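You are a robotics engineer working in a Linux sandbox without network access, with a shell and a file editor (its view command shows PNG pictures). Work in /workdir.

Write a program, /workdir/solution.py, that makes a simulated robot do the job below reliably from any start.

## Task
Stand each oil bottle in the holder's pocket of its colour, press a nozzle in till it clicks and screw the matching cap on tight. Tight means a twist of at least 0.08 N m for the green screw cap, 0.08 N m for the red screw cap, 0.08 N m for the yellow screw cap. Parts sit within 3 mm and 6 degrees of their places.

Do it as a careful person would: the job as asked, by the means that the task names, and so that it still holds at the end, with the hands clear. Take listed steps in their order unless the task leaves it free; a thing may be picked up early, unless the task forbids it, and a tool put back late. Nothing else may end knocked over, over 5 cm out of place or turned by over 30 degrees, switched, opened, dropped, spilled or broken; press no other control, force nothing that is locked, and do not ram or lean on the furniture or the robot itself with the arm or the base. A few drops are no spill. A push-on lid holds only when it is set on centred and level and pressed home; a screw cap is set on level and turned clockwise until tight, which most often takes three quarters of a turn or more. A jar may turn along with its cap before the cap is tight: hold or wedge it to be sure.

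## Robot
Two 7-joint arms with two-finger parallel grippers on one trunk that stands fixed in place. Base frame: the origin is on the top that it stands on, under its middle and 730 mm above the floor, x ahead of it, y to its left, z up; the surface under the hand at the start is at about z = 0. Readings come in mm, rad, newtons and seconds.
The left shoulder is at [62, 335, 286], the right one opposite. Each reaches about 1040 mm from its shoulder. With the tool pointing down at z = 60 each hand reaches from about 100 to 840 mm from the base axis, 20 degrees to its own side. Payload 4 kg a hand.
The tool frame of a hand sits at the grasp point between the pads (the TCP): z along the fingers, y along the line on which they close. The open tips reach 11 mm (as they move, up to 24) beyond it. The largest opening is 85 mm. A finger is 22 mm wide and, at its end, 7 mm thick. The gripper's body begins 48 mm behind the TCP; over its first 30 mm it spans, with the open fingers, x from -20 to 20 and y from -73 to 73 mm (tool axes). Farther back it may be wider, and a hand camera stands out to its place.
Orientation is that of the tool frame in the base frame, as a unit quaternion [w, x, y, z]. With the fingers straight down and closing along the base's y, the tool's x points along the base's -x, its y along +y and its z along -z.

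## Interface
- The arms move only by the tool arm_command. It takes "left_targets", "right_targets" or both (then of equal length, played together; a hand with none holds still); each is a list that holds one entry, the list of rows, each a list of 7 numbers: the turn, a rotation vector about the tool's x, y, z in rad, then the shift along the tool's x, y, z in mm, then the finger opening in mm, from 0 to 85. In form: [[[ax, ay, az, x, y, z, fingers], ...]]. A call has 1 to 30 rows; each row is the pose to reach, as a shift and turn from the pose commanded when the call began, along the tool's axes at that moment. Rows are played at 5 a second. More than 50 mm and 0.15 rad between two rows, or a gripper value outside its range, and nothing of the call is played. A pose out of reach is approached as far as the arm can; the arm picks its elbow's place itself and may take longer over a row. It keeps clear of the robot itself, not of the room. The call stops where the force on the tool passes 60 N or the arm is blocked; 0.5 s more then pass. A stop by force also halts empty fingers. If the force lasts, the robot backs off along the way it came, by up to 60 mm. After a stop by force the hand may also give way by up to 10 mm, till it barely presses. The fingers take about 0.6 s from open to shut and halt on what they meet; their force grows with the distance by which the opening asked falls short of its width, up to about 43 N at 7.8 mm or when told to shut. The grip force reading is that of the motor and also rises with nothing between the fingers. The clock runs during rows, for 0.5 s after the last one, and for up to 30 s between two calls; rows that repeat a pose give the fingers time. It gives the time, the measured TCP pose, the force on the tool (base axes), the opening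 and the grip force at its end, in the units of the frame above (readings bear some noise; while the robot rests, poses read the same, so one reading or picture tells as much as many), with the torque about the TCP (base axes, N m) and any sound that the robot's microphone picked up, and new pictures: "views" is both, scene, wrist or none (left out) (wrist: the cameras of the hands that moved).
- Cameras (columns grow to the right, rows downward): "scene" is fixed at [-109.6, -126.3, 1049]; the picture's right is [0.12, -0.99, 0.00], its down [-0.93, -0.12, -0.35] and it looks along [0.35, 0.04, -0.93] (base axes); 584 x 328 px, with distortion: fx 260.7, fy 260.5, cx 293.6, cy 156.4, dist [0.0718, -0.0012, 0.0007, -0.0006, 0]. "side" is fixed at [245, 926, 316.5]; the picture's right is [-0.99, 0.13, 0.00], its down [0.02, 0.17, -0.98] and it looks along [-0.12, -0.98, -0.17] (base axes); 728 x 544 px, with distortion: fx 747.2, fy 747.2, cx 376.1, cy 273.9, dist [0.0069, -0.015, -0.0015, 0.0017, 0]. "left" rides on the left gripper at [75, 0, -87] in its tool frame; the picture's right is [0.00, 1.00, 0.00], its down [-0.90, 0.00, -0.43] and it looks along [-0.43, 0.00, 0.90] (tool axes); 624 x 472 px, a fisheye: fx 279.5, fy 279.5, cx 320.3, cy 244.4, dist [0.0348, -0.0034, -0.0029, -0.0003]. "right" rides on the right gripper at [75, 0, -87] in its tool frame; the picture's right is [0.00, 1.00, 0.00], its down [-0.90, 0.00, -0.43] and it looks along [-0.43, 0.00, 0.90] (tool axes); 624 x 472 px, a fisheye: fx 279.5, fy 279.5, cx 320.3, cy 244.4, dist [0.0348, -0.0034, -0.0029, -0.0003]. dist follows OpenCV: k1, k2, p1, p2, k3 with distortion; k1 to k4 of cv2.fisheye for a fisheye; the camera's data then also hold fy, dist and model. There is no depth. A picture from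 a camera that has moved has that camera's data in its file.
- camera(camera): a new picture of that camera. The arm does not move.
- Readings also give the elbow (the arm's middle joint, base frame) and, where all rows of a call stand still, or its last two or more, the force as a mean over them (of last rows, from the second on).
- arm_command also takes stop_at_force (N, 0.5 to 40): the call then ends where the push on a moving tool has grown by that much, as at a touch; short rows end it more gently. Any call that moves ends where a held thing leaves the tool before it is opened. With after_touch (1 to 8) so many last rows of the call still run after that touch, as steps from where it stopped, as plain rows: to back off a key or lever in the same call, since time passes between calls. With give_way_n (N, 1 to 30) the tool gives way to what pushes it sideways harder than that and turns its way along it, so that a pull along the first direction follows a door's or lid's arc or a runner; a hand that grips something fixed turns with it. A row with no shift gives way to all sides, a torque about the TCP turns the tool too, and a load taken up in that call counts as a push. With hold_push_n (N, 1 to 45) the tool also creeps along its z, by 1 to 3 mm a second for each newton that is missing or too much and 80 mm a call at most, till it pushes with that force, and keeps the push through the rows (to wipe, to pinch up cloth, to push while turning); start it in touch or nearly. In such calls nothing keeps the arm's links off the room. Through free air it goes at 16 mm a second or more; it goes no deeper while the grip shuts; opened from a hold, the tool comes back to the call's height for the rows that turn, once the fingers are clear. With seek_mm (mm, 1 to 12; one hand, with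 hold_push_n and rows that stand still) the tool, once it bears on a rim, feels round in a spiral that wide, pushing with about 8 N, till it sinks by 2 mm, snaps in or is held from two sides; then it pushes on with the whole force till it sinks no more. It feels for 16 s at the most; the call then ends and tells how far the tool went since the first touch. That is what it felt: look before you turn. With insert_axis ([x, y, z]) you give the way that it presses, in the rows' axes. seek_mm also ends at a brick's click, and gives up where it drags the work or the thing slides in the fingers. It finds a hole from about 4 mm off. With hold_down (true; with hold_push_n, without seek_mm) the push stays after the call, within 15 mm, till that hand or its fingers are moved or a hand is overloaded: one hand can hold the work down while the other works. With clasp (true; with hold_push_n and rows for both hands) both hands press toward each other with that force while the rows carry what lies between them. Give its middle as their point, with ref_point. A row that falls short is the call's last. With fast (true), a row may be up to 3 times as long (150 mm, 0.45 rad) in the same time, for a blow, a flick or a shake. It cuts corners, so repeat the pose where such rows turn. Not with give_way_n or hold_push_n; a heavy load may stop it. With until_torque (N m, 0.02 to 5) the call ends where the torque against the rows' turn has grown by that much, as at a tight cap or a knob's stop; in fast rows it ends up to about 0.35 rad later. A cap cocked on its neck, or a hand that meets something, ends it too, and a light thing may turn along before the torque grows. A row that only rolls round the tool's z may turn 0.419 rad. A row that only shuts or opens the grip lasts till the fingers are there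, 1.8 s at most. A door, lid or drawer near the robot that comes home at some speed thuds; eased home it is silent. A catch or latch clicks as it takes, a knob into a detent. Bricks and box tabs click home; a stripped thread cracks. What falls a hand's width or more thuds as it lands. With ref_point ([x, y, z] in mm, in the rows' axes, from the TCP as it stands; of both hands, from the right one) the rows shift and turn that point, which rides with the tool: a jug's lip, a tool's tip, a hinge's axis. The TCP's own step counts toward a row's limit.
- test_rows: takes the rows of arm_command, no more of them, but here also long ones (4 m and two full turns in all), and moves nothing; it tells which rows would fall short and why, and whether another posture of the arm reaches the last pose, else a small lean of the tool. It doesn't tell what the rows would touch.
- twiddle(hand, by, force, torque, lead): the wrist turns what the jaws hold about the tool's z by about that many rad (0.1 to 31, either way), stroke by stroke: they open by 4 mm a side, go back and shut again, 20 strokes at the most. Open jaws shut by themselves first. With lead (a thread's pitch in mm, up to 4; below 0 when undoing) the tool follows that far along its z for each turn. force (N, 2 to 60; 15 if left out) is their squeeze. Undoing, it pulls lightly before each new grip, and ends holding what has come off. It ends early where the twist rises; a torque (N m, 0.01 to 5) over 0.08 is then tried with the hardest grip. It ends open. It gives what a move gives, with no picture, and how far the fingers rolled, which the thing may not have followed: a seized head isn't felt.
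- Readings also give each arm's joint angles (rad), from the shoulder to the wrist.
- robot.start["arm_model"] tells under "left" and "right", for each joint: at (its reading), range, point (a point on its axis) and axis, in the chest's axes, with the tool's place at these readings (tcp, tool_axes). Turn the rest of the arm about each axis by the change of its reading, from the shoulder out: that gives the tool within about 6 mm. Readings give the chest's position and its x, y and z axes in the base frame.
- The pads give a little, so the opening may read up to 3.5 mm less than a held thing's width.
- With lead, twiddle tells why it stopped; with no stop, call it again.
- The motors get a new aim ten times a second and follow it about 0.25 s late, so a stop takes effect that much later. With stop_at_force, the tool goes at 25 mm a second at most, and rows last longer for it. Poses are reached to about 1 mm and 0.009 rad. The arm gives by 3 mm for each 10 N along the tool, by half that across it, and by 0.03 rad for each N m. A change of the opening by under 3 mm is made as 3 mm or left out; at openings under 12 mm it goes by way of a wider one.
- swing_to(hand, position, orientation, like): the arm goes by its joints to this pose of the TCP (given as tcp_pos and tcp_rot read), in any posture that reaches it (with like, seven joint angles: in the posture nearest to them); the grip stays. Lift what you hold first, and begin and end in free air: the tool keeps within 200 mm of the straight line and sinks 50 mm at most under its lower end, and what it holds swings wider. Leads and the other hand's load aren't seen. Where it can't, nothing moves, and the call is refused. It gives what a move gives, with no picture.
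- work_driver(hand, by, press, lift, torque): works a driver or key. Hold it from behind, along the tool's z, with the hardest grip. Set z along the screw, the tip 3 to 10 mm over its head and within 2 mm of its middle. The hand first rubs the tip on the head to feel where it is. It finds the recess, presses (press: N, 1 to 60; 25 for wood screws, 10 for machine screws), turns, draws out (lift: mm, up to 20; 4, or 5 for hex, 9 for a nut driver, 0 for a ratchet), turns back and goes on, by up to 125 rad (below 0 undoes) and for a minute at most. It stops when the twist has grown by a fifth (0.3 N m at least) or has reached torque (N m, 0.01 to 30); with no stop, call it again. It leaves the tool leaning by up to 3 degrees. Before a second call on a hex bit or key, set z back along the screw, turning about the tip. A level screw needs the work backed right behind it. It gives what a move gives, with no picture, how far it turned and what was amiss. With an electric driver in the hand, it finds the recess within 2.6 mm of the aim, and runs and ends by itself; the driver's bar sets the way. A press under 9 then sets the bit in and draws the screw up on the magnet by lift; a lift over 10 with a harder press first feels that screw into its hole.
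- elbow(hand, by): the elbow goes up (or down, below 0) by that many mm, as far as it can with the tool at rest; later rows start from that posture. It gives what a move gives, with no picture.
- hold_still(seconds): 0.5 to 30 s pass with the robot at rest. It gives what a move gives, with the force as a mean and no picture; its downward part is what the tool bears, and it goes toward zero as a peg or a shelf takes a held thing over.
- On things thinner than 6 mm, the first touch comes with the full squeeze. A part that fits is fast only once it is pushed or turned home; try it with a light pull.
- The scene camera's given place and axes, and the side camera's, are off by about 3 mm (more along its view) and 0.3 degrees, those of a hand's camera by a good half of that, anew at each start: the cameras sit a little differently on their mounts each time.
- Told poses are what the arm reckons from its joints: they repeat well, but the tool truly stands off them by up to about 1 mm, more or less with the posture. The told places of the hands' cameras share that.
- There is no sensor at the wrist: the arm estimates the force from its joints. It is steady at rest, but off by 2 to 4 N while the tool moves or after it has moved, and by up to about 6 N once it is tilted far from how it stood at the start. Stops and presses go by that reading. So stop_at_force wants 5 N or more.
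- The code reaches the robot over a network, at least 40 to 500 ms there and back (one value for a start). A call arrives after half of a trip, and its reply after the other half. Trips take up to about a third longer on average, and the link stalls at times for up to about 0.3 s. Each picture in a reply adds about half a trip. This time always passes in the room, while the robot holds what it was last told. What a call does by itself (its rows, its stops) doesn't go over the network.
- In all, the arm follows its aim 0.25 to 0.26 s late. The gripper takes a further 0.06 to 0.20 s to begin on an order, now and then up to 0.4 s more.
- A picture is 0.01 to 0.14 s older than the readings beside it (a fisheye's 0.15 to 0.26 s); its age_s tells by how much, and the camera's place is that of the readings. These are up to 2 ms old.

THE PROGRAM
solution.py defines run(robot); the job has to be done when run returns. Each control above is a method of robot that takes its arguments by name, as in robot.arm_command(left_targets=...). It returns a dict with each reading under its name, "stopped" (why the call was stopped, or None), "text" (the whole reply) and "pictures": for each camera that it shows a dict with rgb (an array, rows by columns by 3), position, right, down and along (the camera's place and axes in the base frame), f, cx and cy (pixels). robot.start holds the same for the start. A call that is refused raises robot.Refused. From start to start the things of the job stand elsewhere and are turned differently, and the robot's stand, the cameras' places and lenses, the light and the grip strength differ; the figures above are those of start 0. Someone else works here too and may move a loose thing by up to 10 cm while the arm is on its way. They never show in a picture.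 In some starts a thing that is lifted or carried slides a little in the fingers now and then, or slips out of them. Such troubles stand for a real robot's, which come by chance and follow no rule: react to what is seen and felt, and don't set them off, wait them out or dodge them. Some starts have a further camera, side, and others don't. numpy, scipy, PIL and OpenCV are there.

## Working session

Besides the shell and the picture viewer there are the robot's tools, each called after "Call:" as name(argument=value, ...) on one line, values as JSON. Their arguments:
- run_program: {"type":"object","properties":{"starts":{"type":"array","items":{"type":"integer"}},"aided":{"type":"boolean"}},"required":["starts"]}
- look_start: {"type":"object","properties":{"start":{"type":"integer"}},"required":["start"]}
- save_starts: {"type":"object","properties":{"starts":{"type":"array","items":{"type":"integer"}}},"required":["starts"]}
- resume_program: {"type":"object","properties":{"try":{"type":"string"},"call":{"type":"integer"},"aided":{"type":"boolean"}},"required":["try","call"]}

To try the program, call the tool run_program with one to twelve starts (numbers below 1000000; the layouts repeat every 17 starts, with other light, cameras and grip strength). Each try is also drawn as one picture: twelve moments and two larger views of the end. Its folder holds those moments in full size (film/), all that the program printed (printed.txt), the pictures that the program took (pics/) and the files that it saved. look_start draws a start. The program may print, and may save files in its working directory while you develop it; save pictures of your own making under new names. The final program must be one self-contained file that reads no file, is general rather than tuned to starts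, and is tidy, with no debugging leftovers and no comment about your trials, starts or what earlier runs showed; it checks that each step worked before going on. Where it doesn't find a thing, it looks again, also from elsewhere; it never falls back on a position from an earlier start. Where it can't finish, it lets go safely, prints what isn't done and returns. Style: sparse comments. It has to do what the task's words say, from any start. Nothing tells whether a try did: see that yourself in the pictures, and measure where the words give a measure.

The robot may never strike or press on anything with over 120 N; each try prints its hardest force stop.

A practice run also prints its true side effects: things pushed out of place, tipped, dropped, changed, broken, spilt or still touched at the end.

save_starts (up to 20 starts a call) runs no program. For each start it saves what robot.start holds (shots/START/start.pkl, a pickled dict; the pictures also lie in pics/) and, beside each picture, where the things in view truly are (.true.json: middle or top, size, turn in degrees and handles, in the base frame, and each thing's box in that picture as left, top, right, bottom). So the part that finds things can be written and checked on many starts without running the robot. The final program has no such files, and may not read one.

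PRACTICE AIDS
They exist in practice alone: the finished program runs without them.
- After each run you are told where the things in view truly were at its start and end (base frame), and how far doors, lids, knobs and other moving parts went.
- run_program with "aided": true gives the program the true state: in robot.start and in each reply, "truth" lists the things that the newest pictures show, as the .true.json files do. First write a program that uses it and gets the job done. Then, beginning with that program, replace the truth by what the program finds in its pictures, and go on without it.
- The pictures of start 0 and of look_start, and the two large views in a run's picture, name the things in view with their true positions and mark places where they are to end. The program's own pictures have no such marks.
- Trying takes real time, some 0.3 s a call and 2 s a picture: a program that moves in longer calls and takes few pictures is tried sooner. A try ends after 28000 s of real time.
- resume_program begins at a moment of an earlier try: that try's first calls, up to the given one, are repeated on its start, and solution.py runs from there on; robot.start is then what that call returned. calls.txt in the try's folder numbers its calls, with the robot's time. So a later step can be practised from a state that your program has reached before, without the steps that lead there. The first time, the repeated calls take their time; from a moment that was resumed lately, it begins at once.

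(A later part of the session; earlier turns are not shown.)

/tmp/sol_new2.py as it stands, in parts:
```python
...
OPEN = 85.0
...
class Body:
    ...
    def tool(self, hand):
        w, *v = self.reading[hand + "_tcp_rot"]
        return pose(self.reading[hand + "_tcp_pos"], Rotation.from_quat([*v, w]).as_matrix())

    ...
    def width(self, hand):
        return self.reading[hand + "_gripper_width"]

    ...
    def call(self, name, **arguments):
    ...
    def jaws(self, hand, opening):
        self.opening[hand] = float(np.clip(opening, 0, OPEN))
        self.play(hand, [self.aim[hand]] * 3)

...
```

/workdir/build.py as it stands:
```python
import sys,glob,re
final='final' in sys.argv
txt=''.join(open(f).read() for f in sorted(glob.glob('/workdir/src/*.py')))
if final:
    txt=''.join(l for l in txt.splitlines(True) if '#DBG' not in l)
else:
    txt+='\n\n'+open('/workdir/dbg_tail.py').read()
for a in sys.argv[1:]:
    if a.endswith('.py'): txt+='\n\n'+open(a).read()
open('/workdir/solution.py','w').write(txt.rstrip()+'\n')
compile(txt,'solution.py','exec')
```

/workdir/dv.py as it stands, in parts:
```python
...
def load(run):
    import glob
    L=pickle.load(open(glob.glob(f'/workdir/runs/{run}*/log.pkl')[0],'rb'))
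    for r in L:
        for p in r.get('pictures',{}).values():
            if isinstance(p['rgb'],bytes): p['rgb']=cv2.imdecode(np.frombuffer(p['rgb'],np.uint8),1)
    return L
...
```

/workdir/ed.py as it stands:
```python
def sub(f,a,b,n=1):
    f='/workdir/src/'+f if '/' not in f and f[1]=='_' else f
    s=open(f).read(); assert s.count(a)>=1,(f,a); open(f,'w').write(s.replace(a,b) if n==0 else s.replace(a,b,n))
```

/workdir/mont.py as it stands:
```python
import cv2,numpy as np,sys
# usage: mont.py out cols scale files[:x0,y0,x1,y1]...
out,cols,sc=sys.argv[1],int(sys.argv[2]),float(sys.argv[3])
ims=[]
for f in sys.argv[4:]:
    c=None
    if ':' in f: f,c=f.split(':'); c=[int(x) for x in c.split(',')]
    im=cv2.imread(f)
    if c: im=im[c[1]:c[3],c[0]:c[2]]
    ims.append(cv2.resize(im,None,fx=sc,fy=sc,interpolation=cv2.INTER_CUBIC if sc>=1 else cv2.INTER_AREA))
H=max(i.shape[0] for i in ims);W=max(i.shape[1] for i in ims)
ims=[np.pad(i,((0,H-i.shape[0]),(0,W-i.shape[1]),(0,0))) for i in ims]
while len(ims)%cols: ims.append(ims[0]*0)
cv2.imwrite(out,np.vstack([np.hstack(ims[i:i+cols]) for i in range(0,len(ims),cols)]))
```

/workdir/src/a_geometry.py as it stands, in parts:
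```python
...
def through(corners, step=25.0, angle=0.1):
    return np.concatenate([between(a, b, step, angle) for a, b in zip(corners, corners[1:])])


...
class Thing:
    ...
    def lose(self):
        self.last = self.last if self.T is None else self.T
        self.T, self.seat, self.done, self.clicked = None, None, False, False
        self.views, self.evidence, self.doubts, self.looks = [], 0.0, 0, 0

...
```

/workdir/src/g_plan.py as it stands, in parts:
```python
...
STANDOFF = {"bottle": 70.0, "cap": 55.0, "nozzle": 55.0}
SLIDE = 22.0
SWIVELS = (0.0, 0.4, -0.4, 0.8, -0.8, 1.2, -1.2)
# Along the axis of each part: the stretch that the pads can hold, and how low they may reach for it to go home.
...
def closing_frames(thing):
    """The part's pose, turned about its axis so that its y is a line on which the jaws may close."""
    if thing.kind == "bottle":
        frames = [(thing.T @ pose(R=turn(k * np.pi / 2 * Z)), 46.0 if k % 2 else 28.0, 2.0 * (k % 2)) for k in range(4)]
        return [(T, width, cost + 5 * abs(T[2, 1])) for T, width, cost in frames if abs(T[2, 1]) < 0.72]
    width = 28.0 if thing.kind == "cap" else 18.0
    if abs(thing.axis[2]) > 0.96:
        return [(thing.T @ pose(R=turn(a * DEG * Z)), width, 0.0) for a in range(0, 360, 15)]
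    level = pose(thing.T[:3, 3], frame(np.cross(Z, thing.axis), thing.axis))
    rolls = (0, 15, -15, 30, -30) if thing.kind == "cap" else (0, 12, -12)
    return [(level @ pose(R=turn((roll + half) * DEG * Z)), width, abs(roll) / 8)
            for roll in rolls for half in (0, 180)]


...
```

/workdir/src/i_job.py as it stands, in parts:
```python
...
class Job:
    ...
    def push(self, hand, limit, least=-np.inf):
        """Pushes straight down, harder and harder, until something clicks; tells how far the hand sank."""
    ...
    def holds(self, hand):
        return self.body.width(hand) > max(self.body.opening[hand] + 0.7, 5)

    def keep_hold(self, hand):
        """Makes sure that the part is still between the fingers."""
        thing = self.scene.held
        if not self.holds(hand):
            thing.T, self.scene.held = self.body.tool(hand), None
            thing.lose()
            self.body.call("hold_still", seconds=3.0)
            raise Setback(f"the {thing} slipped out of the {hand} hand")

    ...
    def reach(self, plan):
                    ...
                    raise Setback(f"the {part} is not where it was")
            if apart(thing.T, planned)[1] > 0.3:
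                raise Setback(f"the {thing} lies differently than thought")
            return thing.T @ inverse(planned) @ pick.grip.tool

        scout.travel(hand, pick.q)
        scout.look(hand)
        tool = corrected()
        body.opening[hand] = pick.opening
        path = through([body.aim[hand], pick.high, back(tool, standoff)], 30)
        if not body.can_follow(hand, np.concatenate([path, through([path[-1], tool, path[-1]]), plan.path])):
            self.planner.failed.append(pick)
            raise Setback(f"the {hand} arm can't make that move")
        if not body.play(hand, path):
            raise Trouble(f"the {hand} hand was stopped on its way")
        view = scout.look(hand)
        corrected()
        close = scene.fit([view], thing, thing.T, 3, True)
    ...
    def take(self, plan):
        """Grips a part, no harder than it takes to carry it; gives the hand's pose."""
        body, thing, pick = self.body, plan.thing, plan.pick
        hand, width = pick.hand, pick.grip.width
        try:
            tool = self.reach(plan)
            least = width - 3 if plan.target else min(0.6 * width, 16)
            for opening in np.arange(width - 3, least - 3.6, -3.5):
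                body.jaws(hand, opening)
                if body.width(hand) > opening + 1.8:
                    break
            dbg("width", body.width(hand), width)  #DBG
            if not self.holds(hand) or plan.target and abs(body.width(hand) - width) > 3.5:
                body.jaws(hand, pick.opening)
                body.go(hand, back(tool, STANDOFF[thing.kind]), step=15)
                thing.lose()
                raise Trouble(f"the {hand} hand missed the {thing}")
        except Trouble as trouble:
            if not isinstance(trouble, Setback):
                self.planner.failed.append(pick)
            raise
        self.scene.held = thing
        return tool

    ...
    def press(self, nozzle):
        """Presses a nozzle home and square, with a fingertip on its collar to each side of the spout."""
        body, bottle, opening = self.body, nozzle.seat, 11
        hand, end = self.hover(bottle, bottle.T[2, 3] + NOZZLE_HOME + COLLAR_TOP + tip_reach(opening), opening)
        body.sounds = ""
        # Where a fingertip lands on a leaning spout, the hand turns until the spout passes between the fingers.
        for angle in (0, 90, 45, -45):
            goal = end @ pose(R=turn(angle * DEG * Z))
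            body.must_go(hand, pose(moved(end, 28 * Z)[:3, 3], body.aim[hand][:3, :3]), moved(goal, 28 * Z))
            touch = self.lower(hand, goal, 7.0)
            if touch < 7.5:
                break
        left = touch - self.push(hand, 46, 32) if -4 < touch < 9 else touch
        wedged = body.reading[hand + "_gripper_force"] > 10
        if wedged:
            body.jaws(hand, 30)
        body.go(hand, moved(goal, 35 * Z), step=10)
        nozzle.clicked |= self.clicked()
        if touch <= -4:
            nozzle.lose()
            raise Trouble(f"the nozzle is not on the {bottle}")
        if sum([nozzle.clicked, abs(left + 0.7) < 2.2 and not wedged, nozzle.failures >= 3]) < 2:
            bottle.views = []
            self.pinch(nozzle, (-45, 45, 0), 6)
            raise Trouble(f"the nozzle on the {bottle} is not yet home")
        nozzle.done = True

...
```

View /workdir/runs/025_start107/film.png

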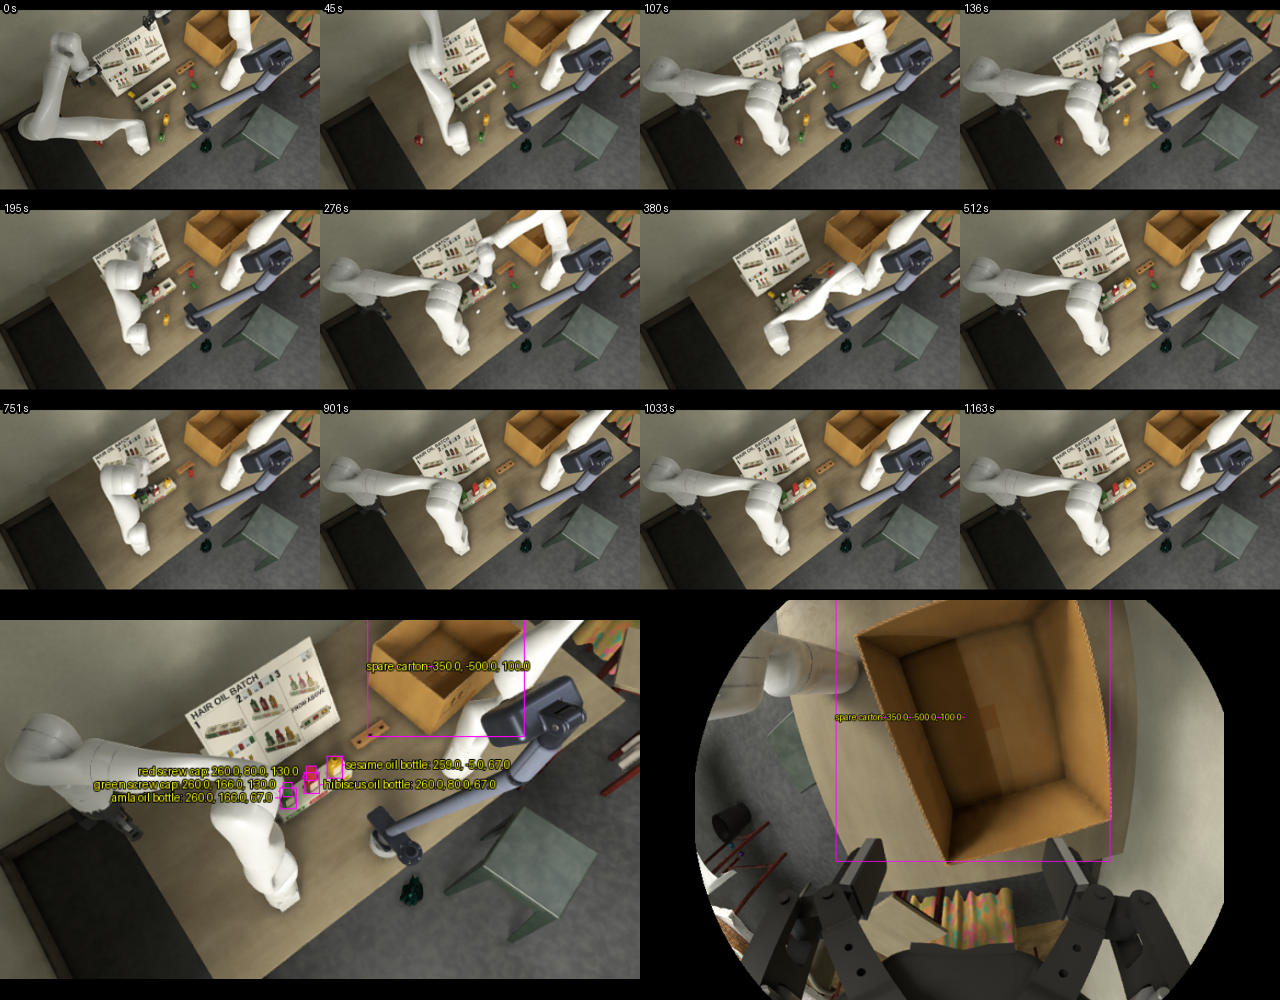

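```bash
cd /workdir && python3 mont.py v/m.png 3 0.7 runs/025_start107/pics/{251,255,263,269,276,281}_left.png; python3 - <<'E'
import json
for k in (251,255,263,269,276,281,292):
    j=json.load(open(f'/workdir/runs/025_start107/pics/{k}_left.json')); print(k,j['position'],j['along'],j['right'])
E
sed -n 222,272p runs/025_start107/calls.txt | tr '\n' ';'; sed -n 214,240p runs/026_start107/out.txt | cut -c1-200
```

```text
251 [91.6, -88.5, 211.7] [0.303, -0.9214, -0.2432] [0.9121, 0.3544, -0.2062]
255 [105.1, -159.0, 62.1] [0.3033, -0.9212, -0.2437] [0.9121, 0.3547, -0.2053]
263 [98.7, -89.2, 205.8] [0.2721, -0.931, -0.2436] [0.9234, 0.3238, -0.206]
269 [182.1, -144.8, 248.9] [-0.1293, -0.8141, -0.5662] [0.988, -0.1544, -0.0034]
276 [161.4, -261.7, 322.5] [-0.0439, -0.3315, -0.9424] [-0.9908, 0.1354, -0.0015]
281 [161.5, -261.3, 180.0] [-0.0435, -0.331, -0.9426] [-0.9907, 0.1362, -0.0021]
292 [170.9, -221.7, 318.7] [0.1284, -0.3058, -0.9434] [-0.9266, -0.376, -0.0042]
222 438.2 s arm_command;223 441.0 s arm_command;224 441.8 s arm_command;225 443.3 s arm_command;226 443.4 s test_rows;227 445.3 s arm_command;228 446.4 s hold_still;229 446.5 s camera;230 453.4 s swing_to;231 455.9 s swing_to;232 457.7 s swing_to;233 458.8 s hold_still;234 458.9 s camera;235 459.6 s test_rows;236 465.2 s swing_to;237 467.3 s swing_to;238 469.6 s swing_to;239 471.8 s swing_to;240 472.9 s hold_still;241 473.1 s camera;242 473.8 s test_rows;243 476.1 s arm_command;244 477.3 s hold_still;245 477.4 s camera;246 478.9 s arm_command;247 481.7 s arm_command;248 483.8 s arm_command;249 484.8 s arm_command;250 488.1 s arm_command;251 491.6 s arm_command;252 495.2 s hold_still;253 495.4 s test_rows;254 497.6 s arm_command;255 498.7 s hold_still;256 498.8 s camera;257 502.7 s swing_to;258 505.3 s swing_to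;259 507.8 s swing_to;260 510.3 s swing_to;261 511.4 s hold_still;262 511.6 s camera;263 514.8 s arm_command;264 517.5 s swing_to;265 519.9 s swing_to;266 522.4 s swing_to;267 523.5 s hold_still;268 523.6 s camera;269 530.4 s swing_to;270 531.5 s hold_still;271 531.7 s camera;272 535.2 s arm_command;  # ===== white nozzle left to None tilts 45 45
  .[227] t458.9 swing_to left  p[184.5, -222.6, 193.9] tilt24 F[-0.3, 1.7, 2.5] w34.3/0.1 dq 0.01  
  .[228] t461.1 swing_to left  p[217.5, -219.8, 215.3] tilt26 F[-0.1, 2.0, 1.2] w34.3/0.0 dq 0.02  
  .[229] t463.4 swing_to left  p[223.0, -247.3, 197.2] tilt34 F[0.7, 1.7, 2.6] w34.3/0.1 dq 0.03  
  .[230] t465.5 swing_to left  p[160.4, -270.3, 207.9] tilt45 F[3.2, 0.6, 0.8] w34.3/0.0 dq 0.08  
  .[233] t469.6 arm_command left  p[160.5, -270.5, 65.3] tilt45 F[1.6, 2.9, 1.5] w40.5/0.1  
  # close white nozzle 0.95 1.0 [ 0.2 -0.   0. ] [ 1.4 -0.1  0. ]
  .[236] t472.1 arm_command left  p[161.9, -270.3, 65.2] tilt45 F[1.3, 1.5, 0.6] w40.5/0.0  
  .[237] t475.2 arm_command left {'stop_at_force': 8} p[156.8, -308.7, 26.4] tilt45 F[3.1, 2.0, 1.9] w40.5/0.1  
  .[238] t476.9 arm_command left  p[156.8, -308.5, 26.0] tilt45 F[2.7, 2.2, 2.0] w19.6/0.3 stopped in row 3 (left hand): the held thing left the tool; the comman 
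  .[239] t478.3 arm_command left  p[156.8, -308.5, 25.9] tilt45 F[2.8, 2.2, 2.0] w17.7/17.0  
  # width 17.7 22.0
  .[240] t479.3 arm_command left  p[157.0, -309.1, 41.7] tilt45 F[1.4, 2.8, 1.3] w17.7/17.0  
  .[241] t482.3 arm_command left  p[175.0, -230.0, 76.2] tilt45 F[1.7, 0.2, 2.5] w17.7/16.5  
  # off nozzle -83.0 -228.0
  # hand white nozzle - TRUE [-5.2  0.1 -5.5] tilt 90 (expected 90)
  .[242] t485.8 arm_command left {'stop_at_force': 6} p[175.2, -230.4, 25.6] tilt45 F[2.1, 2.4, 4.0] w17.7/16.4  
  # lower -0.8
  .[243] t487.4 arm_command left  p[175.2, -230.0, 24.0] tilt45 F[0.9, -1.2, 2.9] w34.3/0.1  
  .[244] t488.9 arm_command left  p[160.2, -193.9, 63.2] tilt45 F[2.0, -0.6, 0.8] w34.3/0.0  
  # doubt white nozzle 0.97 1.0 6.3
  .[247] t493.8 arm_command left  p[160.0, -193.9, 204.4] tilt45 F[3.2, 2.8, 2.4] w34.3/0.1  
  .[248] t495.4 arm_command left  p[160.0, -193.9, 203.9] tilt45 F[1.3, 1.6, 2.6] w85.2/0.1  
  .[249] t497.7 swing_to left  p[191.1, -213.5, 215.5] tilt33 F[1.3, 0.1, 1.5] w85.2/0.1 dq 0.01  
  .[250] t499.9 swing_to left  p[232.0, -203.1, 257.7] tilt22 F[0.9, 1.8, 1.9] w85.2/0.2 dq 0.03  
  .[251] t501.7 swing_to left  p[159.6, -170.2, 194.5] tilt0 F[0.4, -0.7, 0.6] w85.2/0.1 dq 0.02  
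  # turned white nozzle [ 0.38 -0.93  0.  ] 0.35 0.95
```

View /workdir/v/m.png

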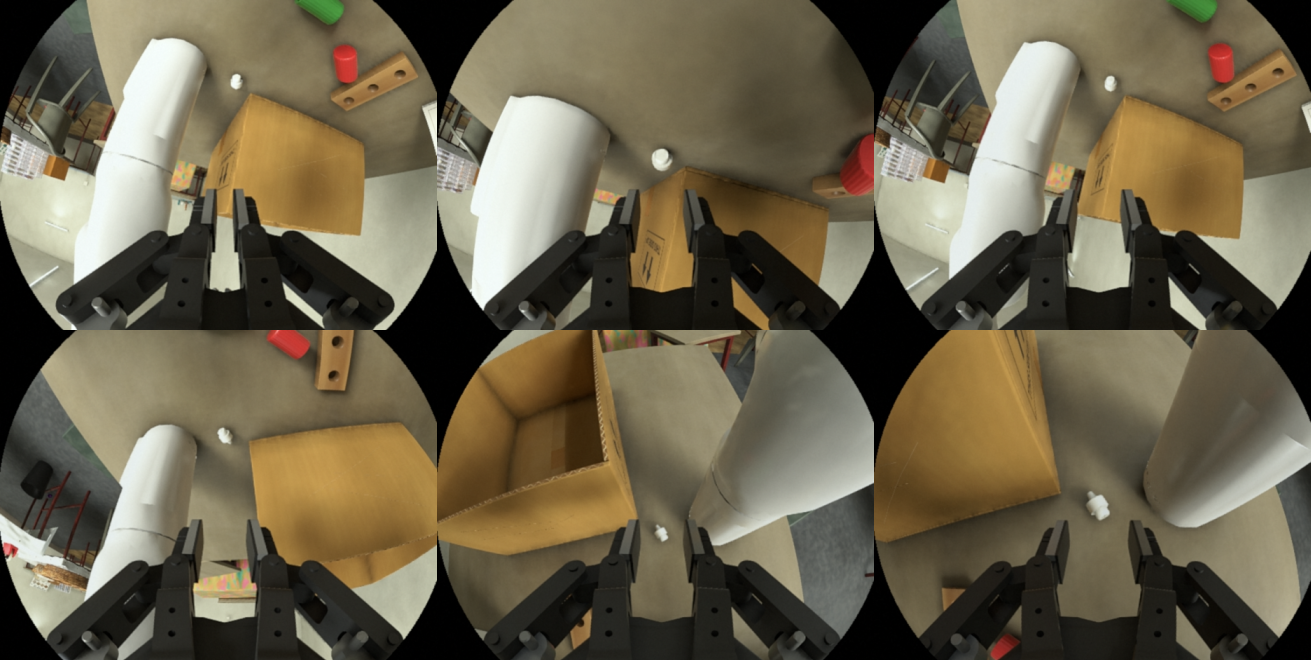

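```bash
cd /workdir && cat > solution.py <<'E'
def run(robot):
    s = robot.start
    print(s.get('text'))
    print([(t['name'], t['centre'], t.get('tilt'), t['yaw']) for t in s.get('truth', []) if 'nozzle' in t['name']])
    r = robot.camera(camera='left')
    print([(t['name'], t['centre'], t.get('tilt'), t['yaw']) for t in r.get('truth', []) if 'nozzle' in t['name']])
    robot.camera(camera='scene')
E
```

```text
(no output)
```

Call:
resume_program(try="025_start107", call=251, aided=true)

```text
start 107: the program ran to its end; ended at 492 s after 2 calls; force stops 1, the hardest at 60 N; side effects: ho hibiscus nozzle is still touched; picture: runs/034_start107/film.png
truly, at the start (base frame, mm): amla oil bottle middle [22.0, 217.0, 59.0], turned -54.0 degrees; hibiscus oil bottle middle [209.0, 498.0, 59.0], turned -43.0 degrees; sesame oil bottle middle [87.0, 133.0, 59.0], turned 130.0 degrees; white nozzle middle [167.0, 131.0, 9.0], turned -158.0 degrees; green screw cap middle [167.0, -147.0, 14.0], turned -178.0 degrees; white nozzle middle [156.0, -319.0, 9.0], turned 23.0 degrees; red screw cap middle [244.0, -186.0, 14.0], turned -37.0 degrees; white nozzle middle [171.0, -68.0, 9.0], turned 125.0 degrees; yellow screw cap middle [347.0, 198.0, 14.0], turned 14.0 degrees; leaflet middle [496.0, 70.0, 133.0], turned -88.0 degrees; nozzle stand middle [305.0, -185.0, 7.0], turned -90.0 degrees
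truly, at the end (base frame, mm): amla oil bottle middle [260.0, 165.0, 67.0], turned -90.0 degrees; hibiscus oil bottle middle [260.0, 81.0, 67.0], turned -90.0 degrees; sesame oil bottle middle [259.0, -5.0, 67.0], turned 90.0 degrees; white nozzle middle [260.0, 165.0, 132.0], turned -143.0 degrees; green screw cap middle [167.0, -147.0, 14.0], turned -178.0 degrees; white nozzle middle [177.0, -234.0, 9.0], turned 28.0 degrees; red screw cap middle [244.0, -186.0, 14.0], turned -37.0 degrees; white nozzle middle [260.0, 81.0, 132.0], turned -136.0 degrees; yellow screw cap middle [347.0, 198.0, 14.0], turned 14.0 degrees; nozzle stand middle [305.0, -185.0, 7.0], turned -90.0 degrees; spare carton middle [350.0, -500.0, 100.0], turned -83.0 degrees; leaflet middle [496.0, 70.0, 133.0], turned -88.0 degrees
t: 491.6
left_tcp_pos: [175.3, -230.5, 25.9]
left_tcp_rot: [0.212, 0.767, -0.515, 0.318]
left_force: [2.8, 0.7, 4.3]
left_torque: [0.13, 0.18, -0.22]
left_gripper_width: 17.7
left_gripper_force: 4.4
left_joint angles: [1.707, 0.888, 0.316, 2.159, -0.08, -0.618, -0.33]
left_elbow: [21.2, 4.0, 549.0]
right_tcp_pos: [294.9, -530.0, 406.0]
right_tcp_rot: [0.001, 0.765, 0.644, 0.001]
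right_force: [0.8, -0.3, -0.9]
right_torque: [0.18, -0.16, -0.04]
right_gripper_width: 30.4
right_gripper_force: 0.0
right_joint angles: [-0.49, -0.021, 0.216, 1.564, 0.003, 1.597, 2.105]
right_elbow: [51.0, -331.0, 707.1]
left joints allow a turn about the tool's z of: [0.524, -5.061]
chest position: [-0.1, 0.0, 285.7]
chest axes: [[1.0, 0.0, 0.0], [0.0, 1.0, 0.0], [0.0, 0.0, 1.0]]
stops so far: 1, the hardest at 60 N
[('white nozzle', [260.0, 165.0, 132.0], 0, -143.0), ('white nozzle', [177.0, -234.0, 9.0], 89, 28.0), ('white nozzle', [260.0, 81.0, 132.0], 0, -136.0), ('nozzle stand', [305.0, -185.0, 7.0], 0, -90.0)]
[('white nozzle', [260.0, 165.0, 132.0], 0, -143.0), ('white nozzle', [177.0, -234.0, 9.0], 89, 28.0), ('white nozzle', [260.0, 81.0, 132.0], 0, -136.0), ('nozzle stand', [305.0, -185.0, 7.0], 0, -90.0)]
```

Call:
resume_program(try="025_start107", call=250, aided=true)

```text
start 107: the program ran to its end; ended at 489 s after 2 calls; force stops 1, the hardest at 60 N; side effects: ho hibiscus nozzle is still touched; picture: runs/035_start107/film.png
truly, at the start (base frame, mm): amla oil bottle middle [22.0, 217.0, 59.0], turned -54.0 degrees; hibiscus oil bottle middle [209.0, 498.0, 59.0], turned -43.0 degrees; sesame oil bottle middle [87.0, 133.0, 59.0], turned 130.0 degrees; white nozzle middle [167.0, 131.0, 9.0], turned -158.0 degrees; green screw cap middle [167.0, -147.0, 14.0], turned -178.0 degrees; white nozzle middle [156.0, -319.0, 9.0], turned 23.0 degrees; red screw cap middle [244.0, -186.0, 14.0], turned -37.0 degrees; white nozzle middle [171.0, -68.0, 9.0], turned 125.0 degrees; yellow screw cap middle [347.0, 198.0, 14.0], turned 14.0 degrees; leaflet middle [496.0, 70.0, 133.0], turned -88.0 degrees; nozzle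 stand middle [305.0, -185.0, 7.0], turned -90.0 degrees
truly, at the end (base frame, mm): amla oil bottle middle [260.0, 165.0, 67.0], turned -90.0 degrees; hibiscus oil bottle middle [260.0, 81.0, 67.0], turned -90.0 degrees; sesame oil bottle middle [259.0, -5.0, 67.0], turned 90.0 degrees; white nozzle middle [260.0, 165.0, 132.0], turned -143.0 degrees; green screw cap middle [167.0, -147.0, 14.0], turned -178.0 degrees; white nozzle middle [180.0, -239.0, 59.0], turned 50.0 degrees; red screw cap middle [244.0, -186.0, 14.0], turned -37.0 degrees; white nozzle middle [260.0, 81.0, 132.0], turned -136.0 degrees; yellow screw cap middle [347.0, 198.0, 14.0], turned 14.0 degrees; nozzle stand middle [305.0, -185.0, 7.0], turned -90.0 degrees; spare carton middle [350.0, -500.0, 100.0], turned -83.0 degrees; leaflet middle [496.0, 70.0, 133.0], turned -88.0 degrees
t: 488.1
left_tcp_pos: [175.5, -229.9, 76.4]
left_tcp_rot: [0.213, 0.767, -0.516, 0.317]
left_force: [3.5, -0.5, 1.8]
left_torque: [0.15, 0.31, -0.31]
left_gripper_width: 21.2
left_gripper_force: 16.8
left_joint angles: [1.726, 0.747, 0.347, 2.169, -0.058, -0.489, -0.312]
left_elbow: [21.2, 45.0, 593.0]
right_tcp_pos: [294.8, -530.0, 405.9]
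right_tcp_rot: [0.001, 0.765, 0.644, 0.001]
right_force: [0.7, -0.4, -0.9]
right_torque: [0.19, -0.18, -0.03]
right_gripper_width: 30.4
right_gripper_force: 0.0
right_joint angles: [-0.49, -0.021, 0.216, 1.564, 0.003, 1.597, 2.105]
right_elbow: [51.0, -331.0, 707.1]
left joints allow a turn about the tool's z of: [0.873, -5.061]
chest position: [-0.1, 0.0, 285.7]
chest axes: [[1.0, 0.0, 0.0], [0.0, 1.0, 0.0], [0.0, 0.0, 1.0]]
stops so far: 1, the hardest at 60 N
[('white nozzle', [260.0, 165.0, 132.0], 0, -143.0), ('white nozzle', [180.0, -239.0, 59.0], 90, 50.0), ('white nozzle', [260.0, 81.0, 132.0], 0, -136.0), ('nozzle stand', [305.0, -185.0, 7.0], 0, -90.0)]
[('white nozzle', [260.0, 165.0, 132.0], 0, -143.0), ('white nozzle', [180.0, -239.0, 59.0], 90, 50.0), ('white nozzle', [260.0, 81.0, 132.0], 0, -136.0), ('nozzle stand', [305.0, -185.0, 7.0], 0, -90.0)]
```

```bash
cd /workdir && python3 - <<'E'
from ed import sub
sub('i_job.py','''        """Makes sure that the part is still between the fingers."""
        thing = self.scene.held
        if not self.holds(hand):
            thing.T, self.scene.held = self.body.tool(hand), None
            thing.lose()
            self.body.call("hold_still", seconds=3.0)
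''','''        """Makes sure that the part is still between the fingers; one that was held askew may have turned there."""
        body, thing = self.body, self.scene.held
        snug = DIAMETER.get(thing.kind, OPEN) - 3
        if not self.holds(hand) and body.opening[hand] > snug:
            body.jaws(hand, snug)
        if not self.holds(hand):
            thing.T, self.scene.held = body.tool(hand), None
            thing.lose()
            body.jaws(hand, max(body.opening[hand], body.width(hand)) + 9)
            body.call("hold_still", seconds=2.0)
''')
sub('g_plan.py','''SLIDE = 22.0
''','''DIAMETER = {"cap": 28.0, "nozzle": 18.0}
SLIDE = 22.0
''')
sub('g_plan.py','''    width = 28.0 if thing.kind == "cap" else 18.0
''','''    width = DIAMETER[thing.kind]
''')
sub('i_job.py','''        body.opening[hand] = pick.opening
        path = through([body.aim[hand], pick.high''','''        body.jaws(hand, pick.opening)
        path = through([body.aim[hand], pick.high''')
sub('i_job.py','''self.push(hand, 46, 32)''','''self.push(hand, 32 if nozzle.clicked else 46, 32)''')
E
grep -v "^  \.\[" runs/026_start112/out.txt | cut -c1-150 | sed -n 14,90p
```

```text
  # labels [[0.0, 0.0, 0.8], [0.0, 1.0, 0.0], [0.9, 0.0, 0.0]]
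  # turned white nozzle [-1.    0.06  0.  ] 0.41 0.93
  # ===== green bottle right to white holder tilts 0 0
  # close green bottle 0.84 1.0 [ 0.   0.4 -0. ] [-0.1  0.6  0. ]
  # width 28.0 28.0
  # hand green bottle - TRUE [-0.9  0.2 -0.9] tilt 0 (expected 0)
  # lower -0.3
  # ===== red bottle right to white holder tilts 0 0
  # close red bottle 0.78 1.0 [-0.2  0.5  0. ] [-0.4  0.8  0. ]
  # width 28.0 28.0
  # hand red bottle - TRUE [-0.8 -0.1  0.2] tilt 0 (expected 0)
  # lower -0.4
  # ===== yellow bottle right to white holder tilts 10 10
  # doubt white nozzle 0.29 0.83 6.3
  # lost white nozzle
the white nozzle is not where it was; trying again
  # found white nozzle [ 63.9 -80.5   9. ] [ 0.71 -0.7   0.  ] 0.7 3.0
  # ===== yellow bottle right to white holder tilts 10 10
  # doubt white nozzle 0.33 0.83 10.4
  # close yellow bottle 0.78 1.0 [-0.4  0.5  0. ] [-0.4  0.6  0. ]
  # width 28.0 28.0
  # hand yellow bottle - TRUE [-0.  -0.3  4.8] tilt 1 (expected 0)
  # lower 5.2
  # ===== white nozzle left to green bottle tilts 20 70
  # turned white nozzle [ 0.32 -0.95  0.  ] 0.4 0.67
the white nozzle is not where it was; trying again
  # ===== white nozzle left to green bottle tilts 20 70
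  # test_rows left hand would fall short: row 5, 6 (row 5: joint 6 at its end (1 is at the shoulder); short by 8.0 mm and 0.0 rad; no clear posture re
  # test_rows left hand would fall short: row 3, 4, 5, 6 (row 3: joint 4, 6 at its end (1 is at the shoulder); short by 8.0 mm and 0.0 rad; no clear p
  # test_rows left hand would fall short: row 3, 4, 5, 6 (row 3: joint 4, 6 at its end (1 is at the shoulder); short by 12.0 mm and 0.0 rad; no clear 
  # turned white nozzle [-1. -0.  0.] 0.3 0.72
the white nozzle is not where it was; trying again
  # ===== white nozzle left to green bottle tilts 51 40
  # turned white nozzle [-0.96  0.28  0.  ] 0.55 0.66
the white nozzle is not where it was; trying again
  # ===== white nozzle left to green bottle tilts 50 40
  # doubt white nozzle 0.3 1.0 12.8
  # found white nozzle [ 227.4 -229.4    9. ] [ 0.65 -0.76  0.  ] 0.9 1.0
the white nozzle is not where it was; trying again
  # ===== white nozzle left to green bottle tilts 51 40
  # close white nozzle 0.85 1.0 [ 0.6 -0.1  0. ] [ 1.1 -0.3  0. ]
  # width 17.6 18.0
  # off nozzle 0.0 1.0
  # hand white nozzle - TRUE [ 1.  0. -2.] tilt 0 (expected 0)
  # lower 4.4
  # push 7.8 True
  # lower -0.7
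  # push 0.8 False
  # ===== white nozzle left to red bottle tilts 50 40
  # close white nozzle 0.78 1.0 [-0.1 -0.1  0. ] [0.4 0.3 0. ]
  # width 17.6 18.0
  # off nozzle 0.0 1.0
  # hand white nozzle - TRUE [-0.1 -0.8  1.1] tilt 1 (expected 0)
  # lower 6.7
  # lower 6.0
  # push 6.1 True
  # lower -0.4
  # push 0.9 False
  # ===== white nozzle left to yellow bottle tilts 20 70
  # close white nozzle 0.94 1.0 [-0.3  0.   0. ] [-1.4  0.2  0. ]
  # width 18.1 18.0
  # off nozzle 0.0 -1.0
  # hand white nozzle - TRUE [ 0.1 -0.3 -0.1] tilt 0 (expected 0)
  # lower 5.8
  # push 6.8 True
  # lower -0.7
  # push 1.3 False
  # ===== green cap left to green bottle tilts 25 70
  # close green cap 0.92 1.0 [0. 0. 0.] [-0.2 -0.3  0. ]
  # width 27.2 28.0
  # off cap -1.0 1.0
  # hand green cap - TRUE [-0.4 -0.6 -1. ] tilt 0 (expected 0)
  # lower -1.2
  # lower -0.2
  # pinch 28.0
  # lower -0.0
  # ===== red cap left to red bottle tilts 40 50
```

```bash
cd /workdir && python3 build.py && python3 -m pyflakes solution.py 2>&1 | head; python3 -c "import ast;ast.parse(open('solution.py').read())"
```

```text
python3.13: No module named pyflakes
```

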